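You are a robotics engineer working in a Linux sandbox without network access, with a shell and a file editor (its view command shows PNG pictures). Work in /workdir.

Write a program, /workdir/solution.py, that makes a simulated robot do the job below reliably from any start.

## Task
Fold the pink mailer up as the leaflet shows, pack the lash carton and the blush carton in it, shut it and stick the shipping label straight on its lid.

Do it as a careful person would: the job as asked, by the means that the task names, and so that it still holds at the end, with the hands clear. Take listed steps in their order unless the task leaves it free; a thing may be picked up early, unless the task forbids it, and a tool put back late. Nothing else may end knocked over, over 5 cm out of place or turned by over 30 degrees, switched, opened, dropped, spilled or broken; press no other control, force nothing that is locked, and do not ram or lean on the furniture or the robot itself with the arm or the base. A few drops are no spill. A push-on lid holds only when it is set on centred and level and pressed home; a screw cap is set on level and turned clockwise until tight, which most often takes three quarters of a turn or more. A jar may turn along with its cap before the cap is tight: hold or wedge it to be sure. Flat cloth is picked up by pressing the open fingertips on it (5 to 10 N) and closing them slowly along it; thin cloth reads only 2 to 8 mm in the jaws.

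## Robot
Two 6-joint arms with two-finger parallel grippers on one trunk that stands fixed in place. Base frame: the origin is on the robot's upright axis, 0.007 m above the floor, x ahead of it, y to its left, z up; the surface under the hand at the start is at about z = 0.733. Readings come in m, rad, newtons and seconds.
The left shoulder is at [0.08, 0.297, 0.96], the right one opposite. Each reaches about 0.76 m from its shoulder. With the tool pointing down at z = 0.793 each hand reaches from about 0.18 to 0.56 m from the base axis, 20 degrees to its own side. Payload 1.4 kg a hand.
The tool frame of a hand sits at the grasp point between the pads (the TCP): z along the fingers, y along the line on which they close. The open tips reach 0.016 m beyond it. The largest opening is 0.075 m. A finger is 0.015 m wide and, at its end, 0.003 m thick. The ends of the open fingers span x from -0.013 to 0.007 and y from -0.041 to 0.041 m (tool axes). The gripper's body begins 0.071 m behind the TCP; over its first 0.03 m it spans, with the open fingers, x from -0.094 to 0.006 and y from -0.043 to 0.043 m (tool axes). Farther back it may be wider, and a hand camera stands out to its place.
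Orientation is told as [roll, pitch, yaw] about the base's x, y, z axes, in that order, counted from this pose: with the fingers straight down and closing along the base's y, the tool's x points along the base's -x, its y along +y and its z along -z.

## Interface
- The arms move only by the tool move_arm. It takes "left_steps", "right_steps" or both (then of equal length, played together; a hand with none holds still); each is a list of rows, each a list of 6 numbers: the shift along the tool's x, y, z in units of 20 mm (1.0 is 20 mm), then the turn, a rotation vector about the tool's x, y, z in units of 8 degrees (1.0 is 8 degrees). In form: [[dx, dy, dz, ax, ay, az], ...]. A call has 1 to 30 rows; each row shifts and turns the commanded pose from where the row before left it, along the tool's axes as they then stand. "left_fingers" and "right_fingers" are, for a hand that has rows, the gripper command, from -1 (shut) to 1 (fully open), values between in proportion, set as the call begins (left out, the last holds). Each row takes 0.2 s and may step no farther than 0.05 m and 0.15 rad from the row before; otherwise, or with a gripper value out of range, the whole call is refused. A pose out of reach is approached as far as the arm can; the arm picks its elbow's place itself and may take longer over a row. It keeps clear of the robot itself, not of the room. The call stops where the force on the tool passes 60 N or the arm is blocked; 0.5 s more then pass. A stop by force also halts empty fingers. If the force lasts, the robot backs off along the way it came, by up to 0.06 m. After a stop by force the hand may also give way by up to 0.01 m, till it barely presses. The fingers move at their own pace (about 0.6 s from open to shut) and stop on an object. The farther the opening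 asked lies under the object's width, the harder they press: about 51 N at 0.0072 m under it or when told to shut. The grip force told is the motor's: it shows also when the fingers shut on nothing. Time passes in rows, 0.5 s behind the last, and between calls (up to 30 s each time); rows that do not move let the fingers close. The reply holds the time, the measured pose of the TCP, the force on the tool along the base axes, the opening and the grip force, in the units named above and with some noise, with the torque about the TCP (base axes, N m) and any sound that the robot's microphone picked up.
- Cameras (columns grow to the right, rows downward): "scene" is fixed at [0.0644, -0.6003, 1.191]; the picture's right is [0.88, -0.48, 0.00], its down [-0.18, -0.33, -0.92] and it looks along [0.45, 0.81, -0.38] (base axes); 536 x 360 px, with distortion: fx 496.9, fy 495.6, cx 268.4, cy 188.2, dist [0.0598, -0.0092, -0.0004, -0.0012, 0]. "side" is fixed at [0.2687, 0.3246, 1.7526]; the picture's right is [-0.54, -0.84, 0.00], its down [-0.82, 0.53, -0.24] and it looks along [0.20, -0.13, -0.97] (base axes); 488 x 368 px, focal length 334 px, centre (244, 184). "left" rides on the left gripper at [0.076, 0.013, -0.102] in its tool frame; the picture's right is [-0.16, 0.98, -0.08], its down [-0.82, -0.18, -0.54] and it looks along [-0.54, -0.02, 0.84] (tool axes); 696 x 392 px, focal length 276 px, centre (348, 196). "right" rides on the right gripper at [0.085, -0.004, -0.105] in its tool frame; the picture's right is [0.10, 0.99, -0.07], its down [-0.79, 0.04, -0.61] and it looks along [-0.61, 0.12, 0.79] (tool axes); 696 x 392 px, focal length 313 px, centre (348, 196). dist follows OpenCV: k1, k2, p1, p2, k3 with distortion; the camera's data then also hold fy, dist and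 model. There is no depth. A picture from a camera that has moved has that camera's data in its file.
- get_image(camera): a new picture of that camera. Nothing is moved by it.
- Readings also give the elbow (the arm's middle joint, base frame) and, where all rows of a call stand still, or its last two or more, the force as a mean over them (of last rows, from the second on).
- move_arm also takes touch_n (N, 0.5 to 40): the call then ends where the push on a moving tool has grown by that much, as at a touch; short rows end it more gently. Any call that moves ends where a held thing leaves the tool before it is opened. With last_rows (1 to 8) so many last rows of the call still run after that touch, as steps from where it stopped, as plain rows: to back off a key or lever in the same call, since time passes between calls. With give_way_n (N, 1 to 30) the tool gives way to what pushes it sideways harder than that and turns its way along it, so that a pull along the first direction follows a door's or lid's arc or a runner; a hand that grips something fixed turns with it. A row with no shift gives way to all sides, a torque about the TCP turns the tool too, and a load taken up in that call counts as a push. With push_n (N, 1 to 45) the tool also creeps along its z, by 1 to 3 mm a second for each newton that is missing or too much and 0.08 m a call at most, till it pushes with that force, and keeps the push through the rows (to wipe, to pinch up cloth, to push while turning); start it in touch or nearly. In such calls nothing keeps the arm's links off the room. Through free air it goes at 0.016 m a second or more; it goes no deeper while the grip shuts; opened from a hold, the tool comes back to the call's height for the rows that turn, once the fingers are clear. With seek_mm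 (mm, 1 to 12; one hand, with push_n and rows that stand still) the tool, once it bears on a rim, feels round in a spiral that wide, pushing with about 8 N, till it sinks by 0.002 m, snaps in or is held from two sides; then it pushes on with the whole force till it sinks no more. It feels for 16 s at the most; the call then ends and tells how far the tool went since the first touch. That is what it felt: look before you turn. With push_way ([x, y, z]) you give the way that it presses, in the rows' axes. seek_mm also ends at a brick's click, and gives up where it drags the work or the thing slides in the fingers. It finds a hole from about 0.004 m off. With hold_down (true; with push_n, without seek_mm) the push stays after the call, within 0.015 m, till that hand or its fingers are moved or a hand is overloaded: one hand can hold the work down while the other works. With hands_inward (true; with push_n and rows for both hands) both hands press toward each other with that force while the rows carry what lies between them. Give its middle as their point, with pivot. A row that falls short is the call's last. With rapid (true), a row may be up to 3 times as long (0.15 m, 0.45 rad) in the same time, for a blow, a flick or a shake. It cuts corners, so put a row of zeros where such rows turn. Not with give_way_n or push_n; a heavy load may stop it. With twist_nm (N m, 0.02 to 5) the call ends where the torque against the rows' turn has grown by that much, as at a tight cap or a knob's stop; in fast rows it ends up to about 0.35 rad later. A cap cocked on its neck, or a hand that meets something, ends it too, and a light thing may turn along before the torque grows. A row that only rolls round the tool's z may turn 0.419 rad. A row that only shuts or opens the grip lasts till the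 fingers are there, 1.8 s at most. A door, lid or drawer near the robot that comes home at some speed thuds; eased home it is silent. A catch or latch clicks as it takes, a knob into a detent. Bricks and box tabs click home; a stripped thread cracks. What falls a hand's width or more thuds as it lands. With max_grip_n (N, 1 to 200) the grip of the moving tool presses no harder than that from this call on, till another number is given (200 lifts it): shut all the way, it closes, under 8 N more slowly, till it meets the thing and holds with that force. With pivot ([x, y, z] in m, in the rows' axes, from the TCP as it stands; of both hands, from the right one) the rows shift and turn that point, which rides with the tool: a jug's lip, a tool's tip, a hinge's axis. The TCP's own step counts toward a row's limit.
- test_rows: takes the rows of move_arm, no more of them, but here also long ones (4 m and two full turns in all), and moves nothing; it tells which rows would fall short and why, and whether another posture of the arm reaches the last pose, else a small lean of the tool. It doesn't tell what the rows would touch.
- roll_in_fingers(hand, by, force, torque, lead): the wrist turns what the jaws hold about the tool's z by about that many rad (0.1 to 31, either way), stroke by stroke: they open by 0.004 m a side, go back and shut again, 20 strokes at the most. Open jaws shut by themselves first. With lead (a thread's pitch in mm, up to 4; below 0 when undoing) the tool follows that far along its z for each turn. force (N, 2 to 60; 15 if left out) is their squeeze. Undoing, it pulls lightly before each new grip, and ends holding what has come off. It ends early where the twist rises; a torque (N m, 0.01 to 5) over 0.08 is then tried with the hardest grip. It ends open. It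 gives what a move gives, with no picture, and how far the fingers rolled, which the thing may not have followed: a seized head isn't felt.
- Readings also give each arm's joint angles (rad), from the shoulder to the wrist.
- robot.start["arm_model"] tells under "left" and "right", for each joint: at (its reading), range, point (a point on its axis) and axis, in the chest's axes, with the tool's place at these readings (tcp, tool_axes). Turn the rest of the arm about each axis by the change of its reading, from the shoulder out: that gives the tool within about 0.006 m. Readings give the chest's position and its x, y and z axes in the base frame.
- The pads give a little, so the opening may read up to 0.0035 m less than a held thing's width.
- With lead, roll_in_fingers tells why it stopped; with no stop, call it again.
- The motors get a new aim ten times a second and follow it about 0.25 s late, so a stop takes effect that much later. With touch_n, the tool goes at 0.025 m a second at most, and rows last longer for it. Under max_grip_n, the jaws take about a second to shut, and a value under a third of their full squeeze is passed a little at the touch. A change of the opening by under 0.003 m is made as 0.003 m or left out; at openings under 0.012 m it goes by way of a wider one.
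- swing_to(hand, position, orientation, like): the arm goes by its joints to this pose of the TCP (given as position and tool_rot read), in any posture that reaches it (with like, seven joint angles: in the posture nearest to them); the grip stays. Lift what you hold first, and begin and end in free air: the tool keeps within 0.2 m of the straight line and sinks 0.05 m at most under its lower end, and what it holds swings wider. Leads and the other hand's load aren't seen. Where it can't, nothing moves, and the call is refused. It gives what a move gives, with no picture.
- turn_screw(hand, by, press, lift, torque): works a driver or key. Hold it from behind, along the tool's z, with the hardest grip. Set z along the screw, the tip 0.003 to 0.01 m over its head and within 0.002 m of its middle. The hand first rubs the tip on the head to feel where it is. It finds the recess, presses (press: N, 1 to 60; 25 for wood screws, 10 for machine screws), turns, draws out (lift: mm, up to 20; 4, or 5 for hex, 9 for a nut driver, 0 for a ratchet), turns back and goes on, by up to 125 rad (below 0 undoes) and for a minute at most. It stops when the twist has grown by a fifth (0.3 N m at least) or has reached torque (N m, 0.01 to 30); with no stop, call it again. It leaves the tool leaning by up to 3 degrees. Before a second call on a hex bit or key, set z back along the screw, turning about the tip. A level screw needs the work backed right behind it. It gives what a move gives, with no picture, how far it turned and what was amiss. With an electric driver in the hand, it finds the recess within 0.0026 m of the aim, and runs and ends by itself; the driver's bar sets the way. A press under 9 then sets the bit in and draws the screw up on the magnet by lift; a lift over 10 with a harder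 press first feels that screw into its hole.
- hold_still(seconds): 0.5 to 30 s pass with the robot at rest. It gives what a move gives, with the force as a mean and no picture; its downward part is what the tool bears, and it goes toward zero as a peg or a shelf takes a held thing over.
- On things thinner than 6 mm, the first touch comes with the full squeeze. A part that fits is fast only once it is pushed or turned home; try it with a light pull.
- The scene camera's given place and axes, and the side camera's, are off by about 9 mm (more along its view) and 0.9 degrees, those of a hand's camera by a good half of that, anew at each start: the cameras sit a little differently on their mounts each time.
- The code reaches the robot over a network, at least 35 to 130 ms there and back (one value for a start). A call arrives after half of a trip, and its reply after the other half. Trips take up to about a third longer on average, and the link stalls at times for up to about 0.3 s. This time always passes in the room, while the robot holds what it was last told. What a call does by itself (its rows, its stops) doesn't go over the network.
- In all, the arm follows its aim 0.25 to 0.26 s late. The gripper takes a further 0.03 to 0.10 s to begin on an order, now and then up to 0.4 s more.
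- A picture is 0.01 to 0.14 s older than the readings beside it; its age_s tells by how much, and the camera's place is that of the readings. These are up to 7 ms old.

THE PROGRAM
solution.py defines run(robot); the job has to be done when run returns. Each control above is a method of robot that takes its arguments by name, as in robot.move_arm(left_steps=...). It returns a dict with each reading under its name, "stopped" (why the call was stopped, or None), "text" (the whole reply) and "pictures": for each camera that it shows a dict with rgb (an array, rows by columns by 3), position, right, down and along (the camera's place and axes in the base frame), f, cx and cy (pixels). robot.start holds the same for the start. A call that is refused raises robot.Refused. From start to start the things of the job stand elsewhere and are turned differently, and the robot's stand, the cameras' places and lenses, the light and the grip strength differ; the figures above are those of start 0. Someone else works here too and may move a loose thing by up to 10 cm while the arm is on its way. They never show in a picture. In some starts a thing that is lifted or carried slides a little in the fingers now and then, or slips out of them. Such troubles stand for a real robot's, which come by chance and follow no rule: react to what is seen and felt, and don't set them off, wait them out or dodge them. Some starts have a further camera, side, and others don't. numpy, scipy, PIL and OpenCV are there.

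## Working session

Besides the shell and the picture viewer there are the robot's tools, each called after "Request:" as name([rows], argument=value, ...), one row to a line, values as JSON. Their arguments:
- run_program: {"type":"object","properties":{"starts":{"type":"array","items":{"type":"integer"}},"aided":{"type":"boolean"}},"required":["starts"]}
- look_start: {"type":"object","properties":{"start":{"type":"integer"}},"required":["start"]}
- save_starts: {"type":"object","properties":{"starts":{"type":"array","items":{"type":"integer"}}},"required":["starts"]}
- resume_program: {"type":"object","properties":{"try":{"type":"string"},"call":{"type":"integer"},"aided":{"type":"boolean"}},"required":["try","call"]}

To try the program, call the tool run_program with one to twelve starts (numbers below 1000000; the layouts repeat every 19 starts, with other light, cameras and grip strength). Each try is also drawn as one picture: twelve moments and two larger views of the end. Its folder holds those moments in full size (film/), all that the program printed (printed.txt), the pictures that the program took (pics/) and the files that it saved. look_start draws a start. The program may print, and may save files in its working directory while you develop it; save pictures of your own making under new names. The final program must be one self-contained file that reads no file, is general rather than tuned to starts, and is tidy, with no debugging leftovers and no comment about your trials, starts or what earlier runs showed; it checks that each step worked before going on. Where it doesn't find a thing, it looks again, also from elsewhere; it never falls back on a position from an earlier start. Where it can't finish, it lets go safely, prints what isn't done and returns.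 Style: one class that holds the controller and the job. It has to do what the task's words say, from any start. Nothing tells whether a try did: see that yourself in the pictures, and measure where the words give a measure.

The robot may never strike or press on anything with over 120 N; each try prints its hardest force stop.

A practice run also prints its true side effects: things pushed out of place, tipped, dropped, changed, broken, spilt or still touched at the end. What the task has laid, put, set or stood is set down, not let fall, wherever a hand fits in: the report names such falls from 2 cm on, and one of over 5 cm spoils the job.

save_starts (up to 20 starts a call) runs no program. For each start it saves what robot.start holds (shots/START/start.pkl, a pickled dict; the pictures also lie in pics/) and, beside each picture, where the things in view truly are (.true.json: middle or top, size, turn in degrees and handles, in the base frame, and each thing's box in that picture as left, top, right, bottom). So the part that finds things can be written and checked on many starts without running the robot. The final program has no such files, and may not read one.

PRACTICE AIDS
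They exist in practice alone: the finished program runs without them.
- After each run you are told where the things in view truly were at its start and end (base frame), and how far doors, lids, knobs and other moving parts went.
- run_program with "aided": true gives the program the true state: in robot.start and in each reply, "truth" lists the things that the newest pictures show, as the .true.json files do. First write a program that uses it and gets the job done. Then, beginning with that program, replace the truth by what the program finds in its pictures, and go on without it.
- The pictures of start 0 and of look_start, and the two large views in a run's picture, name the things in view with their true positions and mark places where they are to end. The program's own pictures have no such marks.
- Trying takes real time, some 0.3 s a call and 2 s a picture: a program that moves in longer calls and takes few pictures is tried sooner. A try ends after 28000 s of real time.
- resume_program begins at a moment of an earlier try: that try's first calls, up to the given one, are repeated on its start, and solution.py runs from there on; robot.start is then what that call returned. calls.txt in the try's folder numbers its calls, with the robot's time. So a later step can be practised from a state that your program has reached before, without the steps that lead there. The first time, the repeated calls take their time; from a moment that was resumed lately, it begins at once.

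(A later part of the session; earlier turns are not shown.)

```bash
cd /workdir && ./last.sh | grep -vE "^\[|^\{" | sed -E "s/; the commanded.*//; s/stopped in row.*the tool/LT/" | cut -c1-170
```

```text
## runs/106_start313
lash true [0.101, 0.048, 0.018] est 48.4 lean 18
   ! 49 47.4 ['LT
  4.72 55.1:50.0 54.1:49.0 53.0:47.9/1.0 52.0:47.6/1.7 51.3:45.6/5.6* | 45.6/5.7 45.6/5.2
  4.72 54.7:49.6 53.4:48.6 52.7:47.6 51.7:46.6/0.9 50.7:46.2/3.0 | 46.2/2.7 46.2/2.8
  4.72 55.1:50.3 54.1:49.3 53.0:48.3 52.4:48.3 52.4:48.3 52.4:48.3 52.4:48.3 52.4:48.3 52.4:48.3 | 52.4/0.1 52.4/0.1
  4.72 55.1:50.3 54.1:49.3 53.0:47.9 52.0:47.3 51.0:46.2/1.5 50.3:44.9/6.1 | 44.9/5.5 44.9/5.8
   ! 111 116.2 ['LT
  4.72 54.7:49.6 53.7:49.0 52.7:47.9 51.7:46.9 50.7:45.9/1.1 50.0:45.6/3.2* | 45.6/2.6 45.6/2.3
   ! 128 134.4 ['LT
  4.72 55.4:50.3 54.4:49.3 53.4:48.3 52.4:47.3 51.3:46.6 50.7:45.9/1.5 49.6:44.2/6.6* | 44.2/5.5 44.2/6.4
  4.72 55.1:50.0 54.1:49.0 53.0:47.9 52.0:47.3 51.0:46.2 50.0:45.2/0.8 49.3:44.5/2.4 48.6:44.5/3.6 | 44.5/3.6 44.5/3.5
  4.72 55.4:50.3 54.4:49.3 53.4:48.3 52.4:47.3 51.3:46.2 50.3:45.6 49.6:44.9/1.7 49.0:44.5/3.0 | 44.5/3.2 44.5/3.2
  4.72 54.4:49.6 53.4:48.6 52.4:47.6 51.3:46.2 50.3:45.6 49.6:44.9/2.0 49.0:44.5/3.9 | 44.5/2.8 44.5/3.2
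  4.72 54.7:49.6 53.7:48.6 52.7:47.6 51.7:46.6 50.7:45.6 49.6:44.9/1.8 49.0:44.5/3.2 | 44.5/3.4 44.5/3.1
blush true [0.05, 0.05, 0.018] est 47.3 lean 30
  4.72 56.4:51.7 55.8:51.7 55.8:51.7 55.8:51.7 55.8:51.7 55.8:51.7 55.8:51.7 55.8:51.7 55.8:51.7 | 55.8/0.1 55.8/0.1
  4.72 55.8:51.7 55.8:51.3 55.4:50.3 54.1:49.3/0.8 53.4:49.0/2.4 52.7:48.6/4.1 | 48.6/4.0 48.6/4.2
  4.72 56.4:51.3 55.4:50.3 54.1:49.3/1.4 53.4:49.0/3.0 | 49.0/3.1 49.0/2.4
  4.72 56.8:51.7 55.4:50.7 54.4:49.6/0.7 53.4:49.0/2.5 53.0:48.6/3.3 | 48.6/3.3 48.6/3.9
  4.72 56.4:51.3 55.4:50.3 54.1:49.3/1.3 53.4:49.0/2.5 53.0:48.6/4.1 | 48.6/3.9 48.6/4.0
  4.72 56.4:51.3 55.4:50.3 54.1:49.3/0.7 53.4:49.0/2.3 53.0:48.6/3.8 | 48.6/3.5 48.6/3.2
  4.72 56.8:51.7 55.4:50.3 54.1:49.3/1.1 53.4:49.0/3.3 | 49.0/2.8 49.0/3.2
  4.72 56.8:51.7 55.8:51.3 55.4:50.3 54.1:49.3/1.3 53.4:49.0/2.6 | 49.0/2.6 49.0/2.8
  4.72 56.8:51.7 55.8:50.7 54.7:49.6 53.7:49.0/2.5 53.0:49.0/3.6 | 49.0/3.3 49.0/3.2
  4.72 56.8:51.7 55.8:50.7 54.4:49.6 53.7:49.0/2.0 53.0:48.6/4.7 | 48.6/3.8 48.6/3.5
## runs/106_start314
lash true [0.089, 0.042, 0.017] est 41.0 lean 18
   ! 48 47.9 ['LT
  4.72 48.8:44.0 48.1:42.9 47.0:42.2 45.9:41.4/1.0 45.1:39.2/4.5* | 39.2/4.1 39.2/4.8
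  4.72 49.6:44.4 48.5:43.3 47.4:42.5 46.2:41.4 45.5:40.7/1.7 44.8:40.0/2.3 44.0:39.6/2.9 | 39.6/3.2 39.6/3.2
  4.72 48.5:43.7 47.7:42.5 46.6:41.4 45.5:40.7 44.8:40.0/1.4 44.0:39.6/3.0 | 39.6/3.4 39.6/3.1
  4.72 48.8:43.7 47.7:42.5 46.6:41.8 45.9:40.7 44.8:40.0/2.1 44.0:40.0/3.1 | 40.0/3.2 40.0/3.6
  4.72 48.8:43.7 47.7:42.9 46.6:41.8 45.9:40.7 44.8:40.0/1.5 44.0:39.6/2.8 | 39.6/3.2 39.6/3.6
  4.72 48.8:43.7 47.7:42.5 46.6:41.8 45.9:40.7 44.8:40.0/1.6 44.0:40.0/3.7 | 40.0/3.3 40.0/2.8
  4.72 48.8:43.7 47.7:42.9 46.6:41.8 45.9:40.7 44.8:40.0/1.8 44.0:39.6/2.5 43.7:39.6/4.1 | 39.6/4.5 39.6/4.3
  4.72 48.5:43.7 47.4:42.5 46.6:41.4 45.5:40.7 44.8:40.0/2.3 44.0:39.6/3.1 | 39.6/3.1 39.6/4.0
  4.72 48.8:43.7 47.7:42.5 46.6:41.8 45.9:40.7 44.8:40.0/1.3 44.0:39.6/3.4 | 39.6/3.3 40.0/2.8
  4.72 48.8:43.7 47.7:42.5 46.6:41.8 45.9:40.7 44.8:40.0/1.6 44.0:40.0/3.7 | 40.0/3.4 40.0/3.1
blush true [0.05, 0.05, 0.019] est 50.7 lean 18
  4.72 57.0:52.9 57.0:52.9 57.0:52.9 57.0:52.9 57.0:52.9 57.0:52.9 57.0:52.9 57.0:52.9 57.0:52.9 | 57.0/0.1 57.0/0.1
  4.72 57.0:52.9 57.0:52.9 57.0:52.9 57.0:52.9 57.0:52.9 57.0:52.9 57.0:52.9 57.0:52.9 57.0:52.9 | 57.0/0.1 57.0/0.1
  4.72 57.0:52.9 57.0:52.9 57.0:52.9 57.0:52.9 57.0:52.9 57.0:52.9 57.0:52.9 57.0:52.9 57.0:52.9 | 57.0/0.0 57.0/0.3
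   ! 259 291.2 ['heard: crack']
  4.72 57.0:51.8 55.9:50.7 54.8:50.0 53.6:49.2* 53.3:49.2 53.3:49.2 53.3:49.2 53.3:49.2 53.3:49.2 | 53.3/0.1 53.3/0.0
  4.72 57.0:52.2 56.2:51.1 55.1:50.0 54.0:49.2 53.3:49.2 53.3:49.2 53.3:49.2 53.3:49.2 53.3:49.2 | 53.3/0.0 53.3/0.0
  4.72 57.0:52.2 56.2:51.1 55.1:50.0 54.0:49.2 53.3:49.2 53.3:49.2 53.3:48.1 52.2:47.0 51.1:46.2 | 50.0/0.1 50.0/0.0
  4.72 57.0:52.2 56.2:51.1 55.1:50.0 54.0:49.2 53.3:48.1 52.2:47.0 51.1:46.2 50.0:45.1 49.2:44.0 | 48.1/0.0 48.1/0.4
  4.72 57.3:52.2 56.2:51.1 55.1:50.3 54.0:49.2 53.3:48.1 52.2:47.4 51.1:46.2 50.3:45.1 49.2:44.4/0.6 | 48.5/0.1 48.5/0.0
  4.72 57.3:52.2 56.2:51.4 55.1:50.3/0.7 54.4:49.2 53.3:48.5 52.2:47.4 51.4:46.2 50.3:45.1 49.2:44.4 | 48.5/0.0 48.5/0.3
  4.72 57.3:52.2 56.2:51.4 55.1:50.3 54.4:49.6 53.3:48.5 52.5:47.4 51.4:46.2 50.3:45.5 49.6:44.4 | 48.5/0.0 48.5/0.0
## runs/106_start319
lash true [0.089, 0.042, 0.018] est 41.7 lean 0
  4.55 49.0:44.0 47.9:43.1 47.0:42.3/1.4 46.2:41.7/3.7
  4.72 48.7:43.7 47.9:42.8 46.8:42.0/1.4 46.2:41.7/4.6
  4.72 48.7:43.7 47.9:42.8 46.8:42.0/1.6 46.2:41.7/4.1
  4.72 48.7:43.7 47.9:42.8 46.8:42.0/1.3 46.2:41.7/4.7
  4.9 48.7:43.7 47.9:42.8 46.8:42.0/1.7 46.2:41.7/4.7
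  5.1 48.7:43.7 47.9:42.8 46.8:42.0/1.6* 46.2:41.7/4.7
  5.3 48.7:43.7 47.9:42.8 46.8:41.2/12.2
  4.55 49.3:45.4 49.3:45.4 49.3:45.4 49.3:45.4 49.3:45.4 49.3:45.4 49.3:45.4 49.3:45.4 49.3:45.4
  4.72 49.3:44.2 48.2:43.4 47.3:42.3 46.2:42.0/3.9
  4.72 49.0:44.0 47.9:42.8 46.8:42.0/0.8 46.2:41.7/4.3
  4.72 48.7:43.7 47.9:42.8 46.8:42.0/1.5 46.2:41.7/4.2
  4.9 48.7:43.7 47.9:42.8 46.8:42.0/1.6 46.2:41.7/3.7
   ! 149 164.2 ['LT
  5.1 48.7:43.7 47.9:42.8 46.8:42.0/1.4* 46.2:39.5/49.0*
   ! 160 175.9 ['LT
  5.3 49.6:44.5 48.7:43.7 47.6:42.6 46.5:41.7 45.6:39.2/50.3*
  4.55 49.3:45.1 49.3:45.1 49.3:45.1 49.3:45.1 49.3:45.1 49.3:45.1 49.3:45.1 49.3:45.1 49.3:45.1
  4.72 49.3:44.2 48.2:43.1 47.3:42.3 46.2:41.2 45.1:40.9/4.1
  4.72 49.0:44.0 47.9:42.8 46.8:42.0 45.9:41.2/1.9 45.1:40.9/4.7
  4.72 48.7:43.7 47.9:42.8 46.8:41.7 45.9:41.2/1.6 45.1:40.9/4.1
  4.9 48.7:43.7 47.9:42.8 46.8:41.7 45.9:41.2/2.1 45.1:40.9/4.1
   ! 230 254.1 ['LT
  5.1 48.7:43.7 47.9:42.8 46.8:41.7 45.9:41.2/1.4* 45.1:38.9/51.8*
  5.3 49.0:44.0 47.9:43.1 47.0:42.0 45.9:38.9/46.8
blush true [0.053, 0.053, 0.018] est 53.4 lean 18
  4.55 59.9:54.9 59.1:54.9 59.1:54.9 59.1:54.9 59.1:54.9 59.1:54.9 59.1:54.9 59.1:54.9 59.1:54.9
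  4.72 59.1:54.0 58.0:52.9 57.1:52.4/3.3
  4.72 59.4:54.6 58.5:53.5 57.4:52.6/1.3 56.6:52.4/4.4
  4.72 60.5:55.4 59.4:54.6 58.5:53.5 57.4:52.6/1.6 56.6:52.4/4.2
   ! 297 326.9 ['LT
  4.9 60.5:55.4 59.4:54.3 58.5:53.5 57.4:52.6/1.3 56.6:50.7/51.7*
   ! 308 343.5 ['LT
  5.1 60.8:55.7 59.6:54.6 58.8:53.8 57.7:52.9/0.6* 56.8:50.7/51.4*
   ! 319 360.3 ['LT
  5.3 60.8:55.7 59.6:54.6 58.8:53.8 57.7:52.9* 56.8:50.7/51.6*
  4.55 60.8:56.6 60.8:56.6 60.8:56.6 60.8:56.6 60.8:56.6 60.8:56.6 60.8:56.6 60.8:56.6 60.8:56.6
  4.72 60.8:55.7 59.6:54.6 58.8:53.8 57.7:52.9/0.9 56.8:52.4/3.7
  4.72 60.5:55.4 59.4:54.6 58.5:53.5 57.4:52.6/1.1 56.6:52.4/4.3
  4.72 60.5:55.4 59.4:54.6 58.5:53.5 57.4:52.6/1.4 56.6:52.4/4.1
   ! 379 423.3 ['LT
  4.9 60.5:55.4 59.4:54.3 58.5:53.5 57.4:52.6/1.6 56.6:50.7/51.4*
   ! 390 434.8 ['LT
  5.1 60.8:55.7 59.6:54.6 58.8:53.8 57.7:52.9 56.8:50.7/51.5*
   ! 401 451.7 ['LT
  5.3 60.8:55.7 59.6:54.6 58.8:53.8 57.7:52.9* 56.8:50.7/52.0*
  4.55 60.8:56.6 60.8:56.6 60.8:56.6 60.8:56.6 60.8:56.6 60.8:56.6 60.8:56.6 60.8:56.6 60.8:56.6
  4.72 60.8:55.7 59.6:54.6 58.8:53.8 57.7:52.9/0.6 56.8:52.4/4.0
  4.72 60.5:55.4 59.4:54.6 58.5:53.5 57.4:52.6/1.0 56.6:52.4/4.4
  4.72 60.5:55.4 59.4:54.3 58.5:53.5 57.4:52.6/1.2 56.6:52.4/4.2
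   ! 461 513.9 ['LT
  4.9 60.5:55.4 59.4:54.3 58.5:53.5 57.4:52.6/2.2 56.6:50.7/51.8*
   ! 472 530.2 ['LT
  5.1 60.8:55.7 59.6:54.6 58.8:53.8 57.7:52.9/0.8* 56.8:50.7/51.8*
   ! 483 546.4 ['LT
  5.3 60.8:55.7 59.6:54.6 58.8:53.8 57.7:52.9/0.6* 56.8:50.7/52.4*
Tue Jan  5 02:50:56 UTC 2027
```

```bash
cd /workdir && cat > dev/e31.py <<'E'
def experiment(j,tag):
    j.survey(); gauge(j); rng=np.random.default_rng(0); mx=200 if os.getcwd()[-3:]=='319' else 6
    for name in ['blush']:
        j.find_carton(name); frame,grasp=j.choose_grasp(name); w=j.cartons[name][1][1]; wide=min(75,w+24)
        j.move(fingers={"left": wide}, speed=200, left=[j.on_carton(frame, grasp, up) for up in (50, 25)])
        j.settle("left", within=2)
        j.move(speed=80, left=[j.on_carton(frame, grasp)])
        dprint(name,'true',j.robot.T[name+' carton']['size'],'est',round(w,1),'lean',grasp[0]); w=1e3*j.robot.T[name+' carton']['size'][1]
        def to(x): j.move(fingers={"left": x}, squeeze=mx, left=[j.goal["left"]] * 2)
        for ch in [1.75,2.2,1.75,2.4,1.3,2.2]*3:
            s=f'  {ch}'; to(w+12); to(w+rng.uniform(7,8))
            for _ in range(6):
                to(j.opening("left")-2.8)
                t=j.reading['time']; o=j.opening("left"); to(o-ch)
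                F=j.reading["left_finger_force"]; s+=f' {o:.1f}:{j.opening("left"):.1f}'+(f'/{F}' if F>.5 else '')+('*' if j.reading["time"]-t>1.45 else '')
                if F>2.5: break
                to(j.opening("left")+5)
            j.move(left=[j.on_carton(frame, grasp, 25)]); s+=f' | {j.opening("left"):.1f}/{j.reading["left_finger_force"]}'
            j.move(speed=40,left=[j.on_carton(frame, grasp, 0,1)]); s+=f' {j.opening("left"):.1f}/{j.reading["left_finger_force"]}'
            dprint(s)
        j.move(fingers={"left": wide}, left=[j.goal["left"]] * 3 + [j.on_carton(frame, grasp, 80)])
E
./build.sh dev/e31.py
```

```text
(no output)
```

Request:
run_program(starts=[314,319], aided=true)

```text
start 314: the program ran to its end; ended at 360 s after 329 calls; force stops 0; side effects: none; picture: runs/107_start314/film.png
truly, at the start (base frame, m): pink mailer middle [0.301, 0.164, 0.749], turned -108.0 degrees; lash carton middle [0.575, 0.371, 0.756], turned 18.0 degrees; pink mailer inside top [0.305, 0.163, 0.751], turned -108.0 degrees; blush carton middle [0.356, 0.461, 0.757], turned -146.0 degrees; shipping label middle [0.512, -0.244, 0.823], turned -78.0 degrees; pink mailer right wall top middle [0.25, 0.007, 0.749], turned to 0.0 degrees (shut 90.0, open 0.0); pink mailer right inner wall middle [0.239, -0.025, 0.749], turned to 0.0 degrees (shut 90.0, open 0.0); pink mailer right outer wall middle [0.26, 0.04, 0.749], turned to -0.0 degrees (shut 90.0, open 0.0); pink mailer right back ear middle [0.346, 0.023, 0.749], turned to 0.0 degrees (shut 90.0, open 0.0); pink mailer right front ear middle [0.181, 0.077, 0.749], turned to -0.0 degrees (shut 90.0, open 0.0); pink mailer right lid wing middle [0.433, 0.005, 0.749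], turned to 0.0 degrees (shut 90.0, open 0.0); pink mailer back wall middle [0.385, 0.137, 0.749], turned to -0.0 degrees (shut 90.0, open 0.0); pink mailer left front ear middle [0.256, 0.305, 0.749], turned to -0.0 degrees (shut 90.0, open 0.0); pink mailer left outer wall middle [0.341, 0.288, 0.749], turned to -0.0 degrees (shut 90.0, open 0.0); pink mailer left wall top middle [0.352, 0.321, 0.749], turned to 0.0 degrees (shut 90.0, open 0.0); pink mailer front wall middle [0.217, 0.191, 0.749], turned to 0.0 degrees (shut 90.0, open 0.0)
truly, at the end (base frame, m): pink mailer middle [0.301, 0.164, 0.749], turned -108.0 degrees; lash carton middle [0.575, 0.371, 0.756], turned 18.0 degrees; pink mailer inside top [0.305, 0.163, 0.751], turned -108.0 degrees; blush carton middle [0.356, 0.461, 0.757], turned -147.0 degrees; shipping label middle [0.512, -0.244, 0.823], turned -78.0 degrees; pink mailer left inner wall middle [0.363, 0.353, 0.749], turned to 0.0 degrees (shut 90.0, open 0.0); label feeder middle [0.552, -0.235, 0.785], turned -78.0 degrees; pink mailer left wall top middle [0.352, 0.321, 0.749], turned to 0.0 degrees (shut 90.0, open 0.0); pink mailer left outer wall middle [0.341, 0.288, 0.749], turned to -0.0 degrees (shut 90.0, open 0.0); pink mailer left front ear middle [0.256, 0.305, 0.749], turned to -0.0 degrees (shut 90.0, open 0.0); pink mailer left back ear middle [0.42, 0.251, 0.749], turned to 0.0 degrees (shut 90.0, open 0.0); pink mailer left lid wing middle [0.501, 0.215, 0.749], turned to 0.0 degrees (shut 90.0, open 0.0); pink mailer right lid wing middle [0.433, 0.005, 0.749], turned to 0.0 degrees (shut 90.0, open 0.0); pink mailer front wall middle [0.217, 0.191, 0.749], turned to 0.0 degrees (shut 90.0, open 0.0); pink mailer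 back wall middle [0.385, 0.137, 0.749], turned to -0.0 degrees (shut 90.0, open 0.0); pink mailer right back ear middle [0.346, 0.023, 0.749], turned to 0.0 degrees (shut 90.0, open 0.0)
truly, parts that move: pink mailer right wall top turns from 90 (shut) to 0 (open) degrees: 0 at the start, 0 to 0 on the way, 0 at the end; pink mailer right inner wall turns from 90 (shut) to 0 (open) degrees: 0 at the start, 0 to 0 on the way, 0 at the end; pink mailer right outer wall turns from 90 (shut) to 0 (open) degrees: -0 at the start, -0 to -0 on the way, -0 at the end; pink mailer right back ear turns from 90 (shut) to 0 (open) degrees: 0 at the start, 0 to 0 on the way, 0 at the end; pink mailer right front ear turns from 90 (shut) to 0 (open) degrees: -0 at the start, -0 to -0 on the way, -0 at the end; pink mailer right lid wing turns from 90 (shut) to 0 (open) degrees: 0 at the start, 0 to 0 on the way, 0 at the end; pink mailer back wall turns from 90 (shut) to 0 (open) degrees: -0 at the start, -0 to -0 on the way, -0 at the end; pink mailer left front ear turns from 90 (shut) to 0 (open) degrees: -0 at the start, -0 to -0 on the way, -0 at the end

start 319: the program ran to its end; ended at 373 s after 365 calls; force stops 0; side effects: none; picture: runs/107_start319/film.png
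truly, at the start (base frame, m): pink mailer middle [0.354, 0.031, 0.743], turned -89.0 degrees; lash carton middle [0.266, 0.363, 0.75], turned 163.0 degrees; pink mailer inside top [0.358, 0.031, 0.745], turned -89.0 degrees; blush carton middle [0.383, 0.398, 0.751], turned -34.0 degrees; shipping label middle [0.498, -0.21, 0.817], turned -74.0 degrees; pink mailer left inner wall middle [0.35, 0.23, 0.743], turned to 0.0 degrees (shut 90.0, open 0.0); pink mailer left wall top middle [0.35, 0.196, 0.743], turned to 0.0 degrees (shut 90.0, open 0.0); pink mailer left outer wall middle [0.351, 0.161, 0.743], turned to -0.0 degrees (shut 90.0, open 0.0); pink mailer left front ear middle [0.265, 0.149, 0.743], turned to -0.0 degrees (shut 90.0, open 0.0); pink mailer right inner wall middle [0.359, -0.168, 0.743], turned to 0.0 degrees (shut 90.0, open 0.0); pink mailer left back ear middle [0.438, 0.153, 0.743], turned to 0.0 degrees (shut 90.0, open 0.0); pink mailer right wall top middle [0.358, -0.134, 0.743], turned to 0.0 degrees (shut 90.0, open 0.0); label feeder middle [0.537, -0.198, 0.779], turned -74.0 degrees; pink mailer front wall middle [0.267, 0.029, 0.743], turned to 0.0 degrees (shut 90.0, open 0.0); pink mailer right outer wall middle [0.357, -0.099, 0.743], turned to -0.0 degrees (shut 90.0, open 0.0); pink mailer right front ear middle [0.27, -0.091, 0.743], turned to -0.0 degrees (shut 90.0, open 0.0)
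truly, at the end (base frame, m): pink mailer middle [0.354, 0.031, 0.743], turned -89.0 degrees; lash carton middle [0.266, 0.363, 0.75], turned 163.0 degrees; pink mailer inside top [0.358, 0.031, 0.745], turned -89.0 degrees; blush carton middle [0.383, 0.398, 0.751], turned -35.0 degrees; shipping label middle [0.498, -0.21, 0.817], turned -74.0 degrees; label feeder middle [0.537, -0.198, 0.779], turned -74.0 degrees; pink mailer right inner wall middle [0.359, -0.168, 0.743], turned to 0.0 degrees (shut 90.0, open 0.0); pink mailer left inner wall middle [0.35, 0.23, 0.743], turned to 0.0 degrees (shut 90.0, open 0.0); pink mailer right wall top middle [0.358, -0.134, 0.743], turned to 0.0 degrees (shut 90.0, open 0.0); pink mailer right back ear middle [0.444, -0.087, 0.743], turned to 0.0 degrees (shut 90.0, open 0.0); pink mailer right outer wall middle [0.357, -0.099, 0.743], turned to -0.0 degrees (shut 90.0, open 0.0); pink mailer left wall top middle [0.35, 0.196, 0.743], turned to 0.0 degrees (shut 90.0, open 0.0); pink mailer right lid wing middle [0.532, -0.075, 0.743], turned to 0.0 degrees (shut 90.0, open 0.0); pink mailer left outer wall middle [0.351, 0.161, 0.743], turned to -0.0 degrees (shut 90.0, open 0.0); pink mailer left back ear middle [0.438, 0.153, 0.743], turned to 0.0 degrees (shut 90.0, open 0.0); pink mailer right front ear middle [0.27, -0.091, 0.743], turned to -0.0 degrees (shut 90.0, open 0.0)
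truly, parts that move: pink mailer left inner wall turns from 90 (shut) to 0 (open) degrees: 0 at the start, 0 to 0 on the way, 0 at the end; pink mailer left wall top turns from 90 (shut) to 0 (open) degrees: 0 at the start, 0 to 0 on the way, 0 at the end; pink mailer left outer wall turns from 90 (shut) to 0 (open) degrees: -0 at the start, -0 to -0 on the way, -0 at the end; pink mailer left front ear turns from 90 (shut) to 0 (open) degrees: -0 at the start, -0 to -0 on the way, -0 at the end; pink mailer right inner wall turns from 90 (shut) to 0 (open) degrees: 0 at the start, 0 to 0 on the way, 0 at the end; pink mailer left back ear turns from 90 (shut) to 0 (open) degrees: 0 at the start, 0 to 0 on the way, 0 at the end; pink mailer right wall top turns from 90 (shut) to 0 (open) degrees: 0 at the start, 0 to 0 on the way, 0 at the end; pink mailer front wall turns from 90 (shut) to 0 (open) degrees: 0 at the start, 0 to 0 on the way, 0 at the end
```

```bash
cd /workdir && ./last.sh | grep -vE "^\[|^\{" | sed -E "s/; the commanded.*//; s/stopped in row.*the tool/LT/" | cut -c1-170
```

```text
## runs/107_start314
blush true [0.05, 0.05, 0.019] est 50.8 lean 18
   ! 46 48.8 ['LT
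  1.75 53.6:50.7 52.5:49.2/2.4* 50.0:48.5/6.4* | 48.5/5.3 48.5/6.3
   ! 59 62.9 ['LT
  2.2 53.6:50.7 52.5:50.0/0.6 50.7:48.5/4.5* | 48.5/4.3 48.5/4.2
  1.75 55.5:54.8* 56.6:53.6 55.5:52.5 54.8:54.8 56.6:53.6 55.5:54.8* | 59.6/0.1 59.6/0.0
  2.4 53.3:50.3 51.4:48.8/3.0 | 48.8/2.6 48.8/3.1
  1.3 54.8:54.8 57.0:57.0 57.7:57.7 59.9:59.9 61.8:61.8 62.9:62.9 | 68.1/0.2 68.1/0.1
  2.2 54.8:51.8 54.0:52.9* 54.0:51.1 51.8:49.2/1.8 51.1:48.5/6.4 | 48.5/6.1 48.5/5.7
  1.75 53.3:50.3 51.4:48.8/2.8 | 48.8/2.9 48.8/2.8
  2.2 54.0:51.1 52.9:50.0 51.8:49.2/1.8 51.1:48.8/2.9 | 48.8/3.1 48.8/3.4
  1.75 54.8:51.8 54.0:54.0 54.8:51.8 54.0:54.0 54.8:51.8 52.9:50.0 | 54.8/0.0 54.8/0.0
   ! 189 206.8 ['LT
  2.4 54.0:50.0 51.8:49.2/2.0 51.1:48.8/3.1* | 48.8/2.8 48.8/3.1
  1.3 54.8:54.8 57.0:57.0 58.8:58.8 60.7:60.7 62.9:62.9 64.8:64.8 | 69.9/0.1 69.9/0.2
  2.2 52.9:50.0 51.8:48.8/4.5 | 48.8/4.4 48.8/4.7
  1.75 55.9:55.9 57.7:54.8 56.6:55.9* 57.7:56.6* 57.7:54.8 55.9:55.9 | 60.7/0.0 60.7/0.1
  2.2 54.8:51.8 52.5:49.2/2.0 51.1:48.5/6.4 | 48.5/5.6 48.5/6.3
  1.75 54.0:51.1 52.9:50.0 51.1:51.1 52.9:50.0 51.1:51.1 52.9:50.0 | 55.1/0.2 55.1/0.3
  2.4 53.3:50.0 52.2:49.2/1.1 51.4:48.8/2.9 | 48.8/2.9 48.8/2.5
  1.3 54.8:54.8 55.9:55.9 57.7:57.7 59.9:59.9 61.8:61.8 62.9:62.9 | 67.7/0.1 67.7/0.1
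  2.2 54.8:51.8 53.6:50.7 51.8:49.2/1.4 51.1:48.8/3.2 | 48.8/3.1 48.8/3.8
## runs/107_start319
blush true [0.053, 0.053, 0.018] est 53.3 lean 18
  1.75 58.0:58.0 59.9:57.1 59.1:59.1 61.0:61.0 63.0:63.0 65.0:65.0 | 70.0/0.0 70.0/0.0
  2.2 57.1:54.0 56.0:52.9 54.9:52.6/3.2 | 52.6/3.8 52.6/3.2
  1.75 57.7:57.7 59.6:59.6 61.6:61.6 63.6:63.6 65.5:62.7 64.7:64.7 | 69.7/0.0 69.7/0.0
  2.4 56.6:53.5 55.7:52.6/0.9 54.6:52.4/4.9 | 52.4/4.6 52.4/4.8
  1.3 57.4:57.4 59.4:59.4 61.6:61.6 63.6:63.6 65.5:65.5 67.5:67.5 | 72.5/0.0 72.5/0.0
  2.2 57.4:54.6 56.6:53.5 55.4:52.6/1.3 54.6:52.4/3.9 | 52.4/4.1 52.4/4.5
  1.75 57.4:54.6 56.6:56.6 58.5:58.5 60.5:60.5 62.4:59.4 61.6:61.6 | 66.4/0.1 66.4/0.1
  2.2 57.4:54.6 56.6:53.5 55.4:52.6/1.6 54.6:52.4/4.5 | 52.4/4.3 52.4/4.5
  1.75 57.4:54.6 56.6:56.6 58.5:58.5 60.5:60.5 62.4:59.4 61.6:61.6 | 66.4/0.0 66.4/0.1
  2.4 57.4:54.6 56.6:53.5 55.4:52.6/1.0 54.6:52.4/4.5 | 52.4/4.5 52.4/4.8
  1.3 57.4:57.4 59.4:59.4 61.6:61.6 63.6:63.6 65.5:65.5 67.5:67.5 | 72.5/0.0 72.5/0.0
  2.2 57.4:54.6 56.6:53.5 55.4:52.6/1.2 54.6:52.4/4.5 | 52.4/4.1 52.4/4.5
  1.75 57.4:54.6 56.6:56.6 58.5:58.5 60.5:60.5 62.4:62.4 64.4:61.6 | 66.4/0.0 66.4/0.2
  2.2 57.4:54.6 56.6:53.5 55.4:52.6/1.0 54.6:52.4/4.6 | 52.4/4.7 52.4/4.8
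  1.75 57.4:54.6 56.6:56.6 58.5:58.5 60.5:60.5 62.4:59.4 61.6:61.6 | 66.4/0.0 66.4/0.0
  2.4 57.4:54.6 56.6:53.5 55.4:52.6/1.7 54.6:52.4/4.7 | 52.4/4.5 52.4/5.0
  1.3 57.4:57.4 59.4:59.4 61.6:61.6 63.6:63.6 65.5:65.5 67.5:67.5 | 72.5/0.0 72.5/0.0
  2.2 57.4:54.6 56.6:53.5 55.4:52.6/1.2 54.6:52.4/4.2 | 52.4/4.4 52.4/4.1
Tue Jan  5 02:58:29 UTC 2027
```

```bash
cd /workdir
python3 - <<'E'
from ed import sub
s=open('src/f_pack.py').read()
a=s.index('    def grip_carton'); b=s.index('    def holds')
s=s[:a]+'''    def grip_carton(self, name):
        """Narrows the jaws by a millimetre at a time until they press a carton lightly.

        The jaws make no step under 3 mm and squeeze hard on what they meet short of the opening asked.
        So they open by 5 mm and are twice asked to close by a little less than their least step.
        """
        for change in [self.cartons[name][1][1] + 8 - self.opening("left")] + [-2.35, 5, -2.35] * 12:
            self.move(fingers={"left": self.opening("left") + change}, squeeze=200, left=[self.goal["left"]] * 2)
            if self.reading["left_finger_force"] > 2.5:
                break
        dprint("     g", self.cartons[name][1][1].round(1), self.opening("left"), self.reading["left_finger_force"])

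'''+s[b:]
open('src/f_pack.py','w').write(s)
E
./b.sh 99; cat t81.py; sed -n '/def carton_pixels/,/def find_label/p' src/c_see.py; python3 t81.py 103_start319 413 446
```

```text
from lib import *
import sys
j,V,L=replay('runs/'+sys.argv[1]); ims=[]
for v in V:
    if v['name']=='left' and int(sys.argv[2])<=v['n']<=int(sys.argv[3]):
        j.box=v['box']; print(v['n'],[ (lambda r:r and (carry(invert(j.box),r[0][:3,3])[:2],r[1]))(j.measure_carton(v,n,j.box@pose((0,0,CARD)))) for n in CARTONS])
        im=v['rgb'][...,::-1].copy(); m=im//3
        m[j.carton_pixels(v,'lash')[1]]=(0,255,255); m[j.carton_pixels(v,'lash')[0]]=(255,0,0); m[j.carton_pixels(v,'blush')[0]]=(0,0,255)
        ims.append(np.hstack([im[:280,160:560],m[:280,160:560]]))
cv2.imwrite('v/a.png',np.vstack(ims[:2]))
    def carton_pixels(self, view, name):
        """The pixels of a carton's own colour, and those of the yellow stripe that both cartons have."""
        red, blue, _ = self.hues(view)
        own = (blue > 0.45) & (red > 0.12) & (blue - red > 0.17) if name == "lash" else (red > 0.25) & (blue < -0.2)
        return own & (view["rgb"].max(2) > 45), (blue < -0.3) & (red > -0.05)

    def spot_carton(self, views, name):
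        """Roughly where a carton lies on the table, or None."""
        votes, count = self.mosaic(views, (self.carton_pixels(view, name)[0] for view in views), 12)
        votes = cv2.blur(votes[..., 0] * np.minimum(count, 4) ** 0.25, (9, 9))[:165, 100:]
        row, col = np.unravel_index(votes.argmax(), votes.shape)
        return pose((5 * row, 5 * col - 300, self.table)) if votes.max() > 0.3 else None

    def measure_carton(self, view, name, about):
        """A carton's frame (x along it, on its underside) and size, if a hand's view shows it whole near a frame."""
        own, stripe = self.carton_pixels(view, name)
        solid = {key: ndimage.binary_opening(self.carton_pixels(view, key)[0], np.ones((4, 4))) for key in CARTONS}
        away = {key: cv2.distanceTransform(np.uint8(~solid[key]), cv2.DIST_L2, 3) for key in CARTONS}
        whole = np.uint8((own | stripe) & (away[name] <= np.minimum(*away.values())))
        whole = cv2.morphologyEx(whole, cv2.MORPH_CLOSE, np.ones((7, 7), np.uint8))
        whole = cv2.morphologyEx(whole, cv2.MORPH_OPEN, np.ones((3, 3), np.uint8))
        labels, count = ndimage.label(whole)
        sizes = np.bincount(labels[own], minlength=count + 1)[1:]
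        for index in np.argsort(-sizes)[:(sizes > 150).sum()]:
            hull = cv2.convexHull(np.argwhere(labels == index + 1)[:, ::-1].astype(np.float32))[:, 0]
            area, footprint = cv2.intersectConvexConvex(
                *(np.float32(on_plane(view, hull, about[2, 3] + z)) for z in (0, CARTON_HEIGHT)))
            if area > 1000 and in_view(view, hull, np.inf, 1).all():
                (x, y), size, angle = cv2.minAreaRect(footprint)
                frame = level_pose(x, y, about[2, 3], (angle + 90 * (size[1] > size[0])) * DEG)
                size = np.sort(size)[::-1]
                if np.abs(size / CARTONS[name] - 1).max() < 0.2 and np.linalg.norm((frame - about)[:2, 3]) < 160:
                    return frame, size
        return None

    def trace_label(self, views, frame, reaches=(12, 6, 3), hidden=-12):
        """Fits the label's frame, within its plane, to its edges beyond y = hidden; None if they aren't there."""
        points, ways = along_edges(LABEL, 3)
        for view in views:
            view.update(image=np.minimum(3 * self.hues(view)[2], 1.5), usable=self.unhidden[view["name"]])

        def moved(x):
            return frame @ level_pose(10 * x[0], 10 * x[1], 0, 0.2 * x[2])

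        def choose(view, x):
            here, ahead = (project(view, carry(moved(x), p))[0] for p in (points, points + ways))
            return unit(ahead - here)[:, ::-1] * [-1, 1], points[:, 1] > hidden

        x, fitted, shown = follow_edges(views, lambda x: carry(moved(x), points * (1 + x[3] / 100)), choose, 4, reaches)
        return moved(x) if fitted.sum() > max(30, 0.7 * shown.sum()) else None

    def spot_label(self, view):
        """The frame of the label on its dark feeder, with y toward the feeder's back, if a hand's view shows it."""
        red, blue, light = self.hues(view)
        white = np.clip(8 * (blue - red - 0.03), 0, 1) * (light > -0.15) * (red < 0.06)
        image = (white - np.clip(-4 * (light + 0.1), 0, 1)) * self.unhidden[view["name"]]
        image, seen = self.top_view(view, np.float32(image), self.table + FEEDER_HEIGHT)
        x, y, yaw, contrast = match_shape((image * seen)[:150, :160], LABEL * 0.9, FEEDER_TOP, range(-168, -10, 4))
        frame = level_pose(x, y, self.table + FEEDER_HEIGHT, yaw)
        steep = unit(view["eye"][:3, 3] - frame[:3, 3])[2] > 0.5
        return self.trace_label([view], frame) if contrast > 1.1 and steep else None

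    def pointing(self, hand, target, distance):
        """A path point from which the hand's camera sees a place just beyond the open fingertips."""
        heading = np.arctan2(target[1] - 300 * SIDE[hand], target[0] - 60) / DEG
        rots = {lean: aimed(slant(lean, heading), -slant(90, heading)) for lean in range(-10, 61, 7)}
        points = {lean: spot(BASE, target - rot @ [15 - 0.5 * distance, 0, distance], rot) for lean, rot in rots.items()}
        return points[max(points, key=lambda lean: self.ease(hand, points[lean]) - abs(lean - 4) / 3)]

    def look_from(self, **points):
        """Takes hands, with open jaws, to path points; gives their cameras' views from there."""
        self.move(fingers=dict.fromkeys(points, 75), speed=220, **{hand: [point] for hand, point in points.items()})
        return [self.look(hand) for hand in points]

    def sight_carton(self, name, views):
        """Notes where the views show a carton; tells whether they do."""
        rough = self.spot_carton(views, name)
        if rough is not None:
            nearest = sorted(views, key=lambda view: np.linalg.norm((view["eye"] - rough)[:2, 3]))
            found = (self.measure_carton(view, name, rough) for view in nearest)
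            self.cartons[name] = next(filter(None, found), (rough, CARTONS[name]))
        return rough is not None

    def look_round(self, views):
        """Adds to the hands' views until the table, both cartons and the label are found; aligns the fixed cameras."""
        for hand in SIDE:
            self.learn_colours(views[hand])
        for index, place in enumerate(ROUNDS):
            for view in self.look_from(**{hand: self.hover(hand, *place, self.middle) for hand in SIDE}):
                views[view["name"]].append(view)
            for camera in set(self.fixed_eye) - set(self.colours):
                self.align_camera(self.look(camera))
            label = self.spot_label(views["right"][-1])
            self.label = self.label if label is None else label
            if index and all([self.sight_carton(name, views["left"]) for name in CARTONS]) and self.label is not None:
                return self.find_table(views["left"] + views["right"])
        raise RuntimeError("the label or a carton was not found")

    def find_carton(self, name):
        """Looks at a carton from close above, searching for it if it isn't where it was last seen."""
        for place in (None, None, *ROUNDS):
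            if place and not self.sight_carton(name, self.look_from(left=self.hover("left", *place, self.middle))):
                continue
            for distance in (95, 150, 95):
                before = self.cartons[name][0]
                views = self.look_from(left=self.pointing("left", before[:3, 3], distance))
                found = self.measure_carton(views[0], name, before)
                if found:
                    self.cartons[name] = found
                    if np.linalg.norm((found[0] - before)[:2, 3]) < 40:
                        return found
                elif not self.sight_carton(name, views) and distance > 100:
                    break
        raise RuntimeError(f"the {name} carton was not found")

    def find_label(self):
416 [(array([29.8,  6.6]), array([84.6, 38.4])), None]
419 [None, (array([-41.8,   5.2]), array([55.9, 54.1]))]
446 [(array([28.7,  6.4]), array([85.9, 38.4])), None]
```

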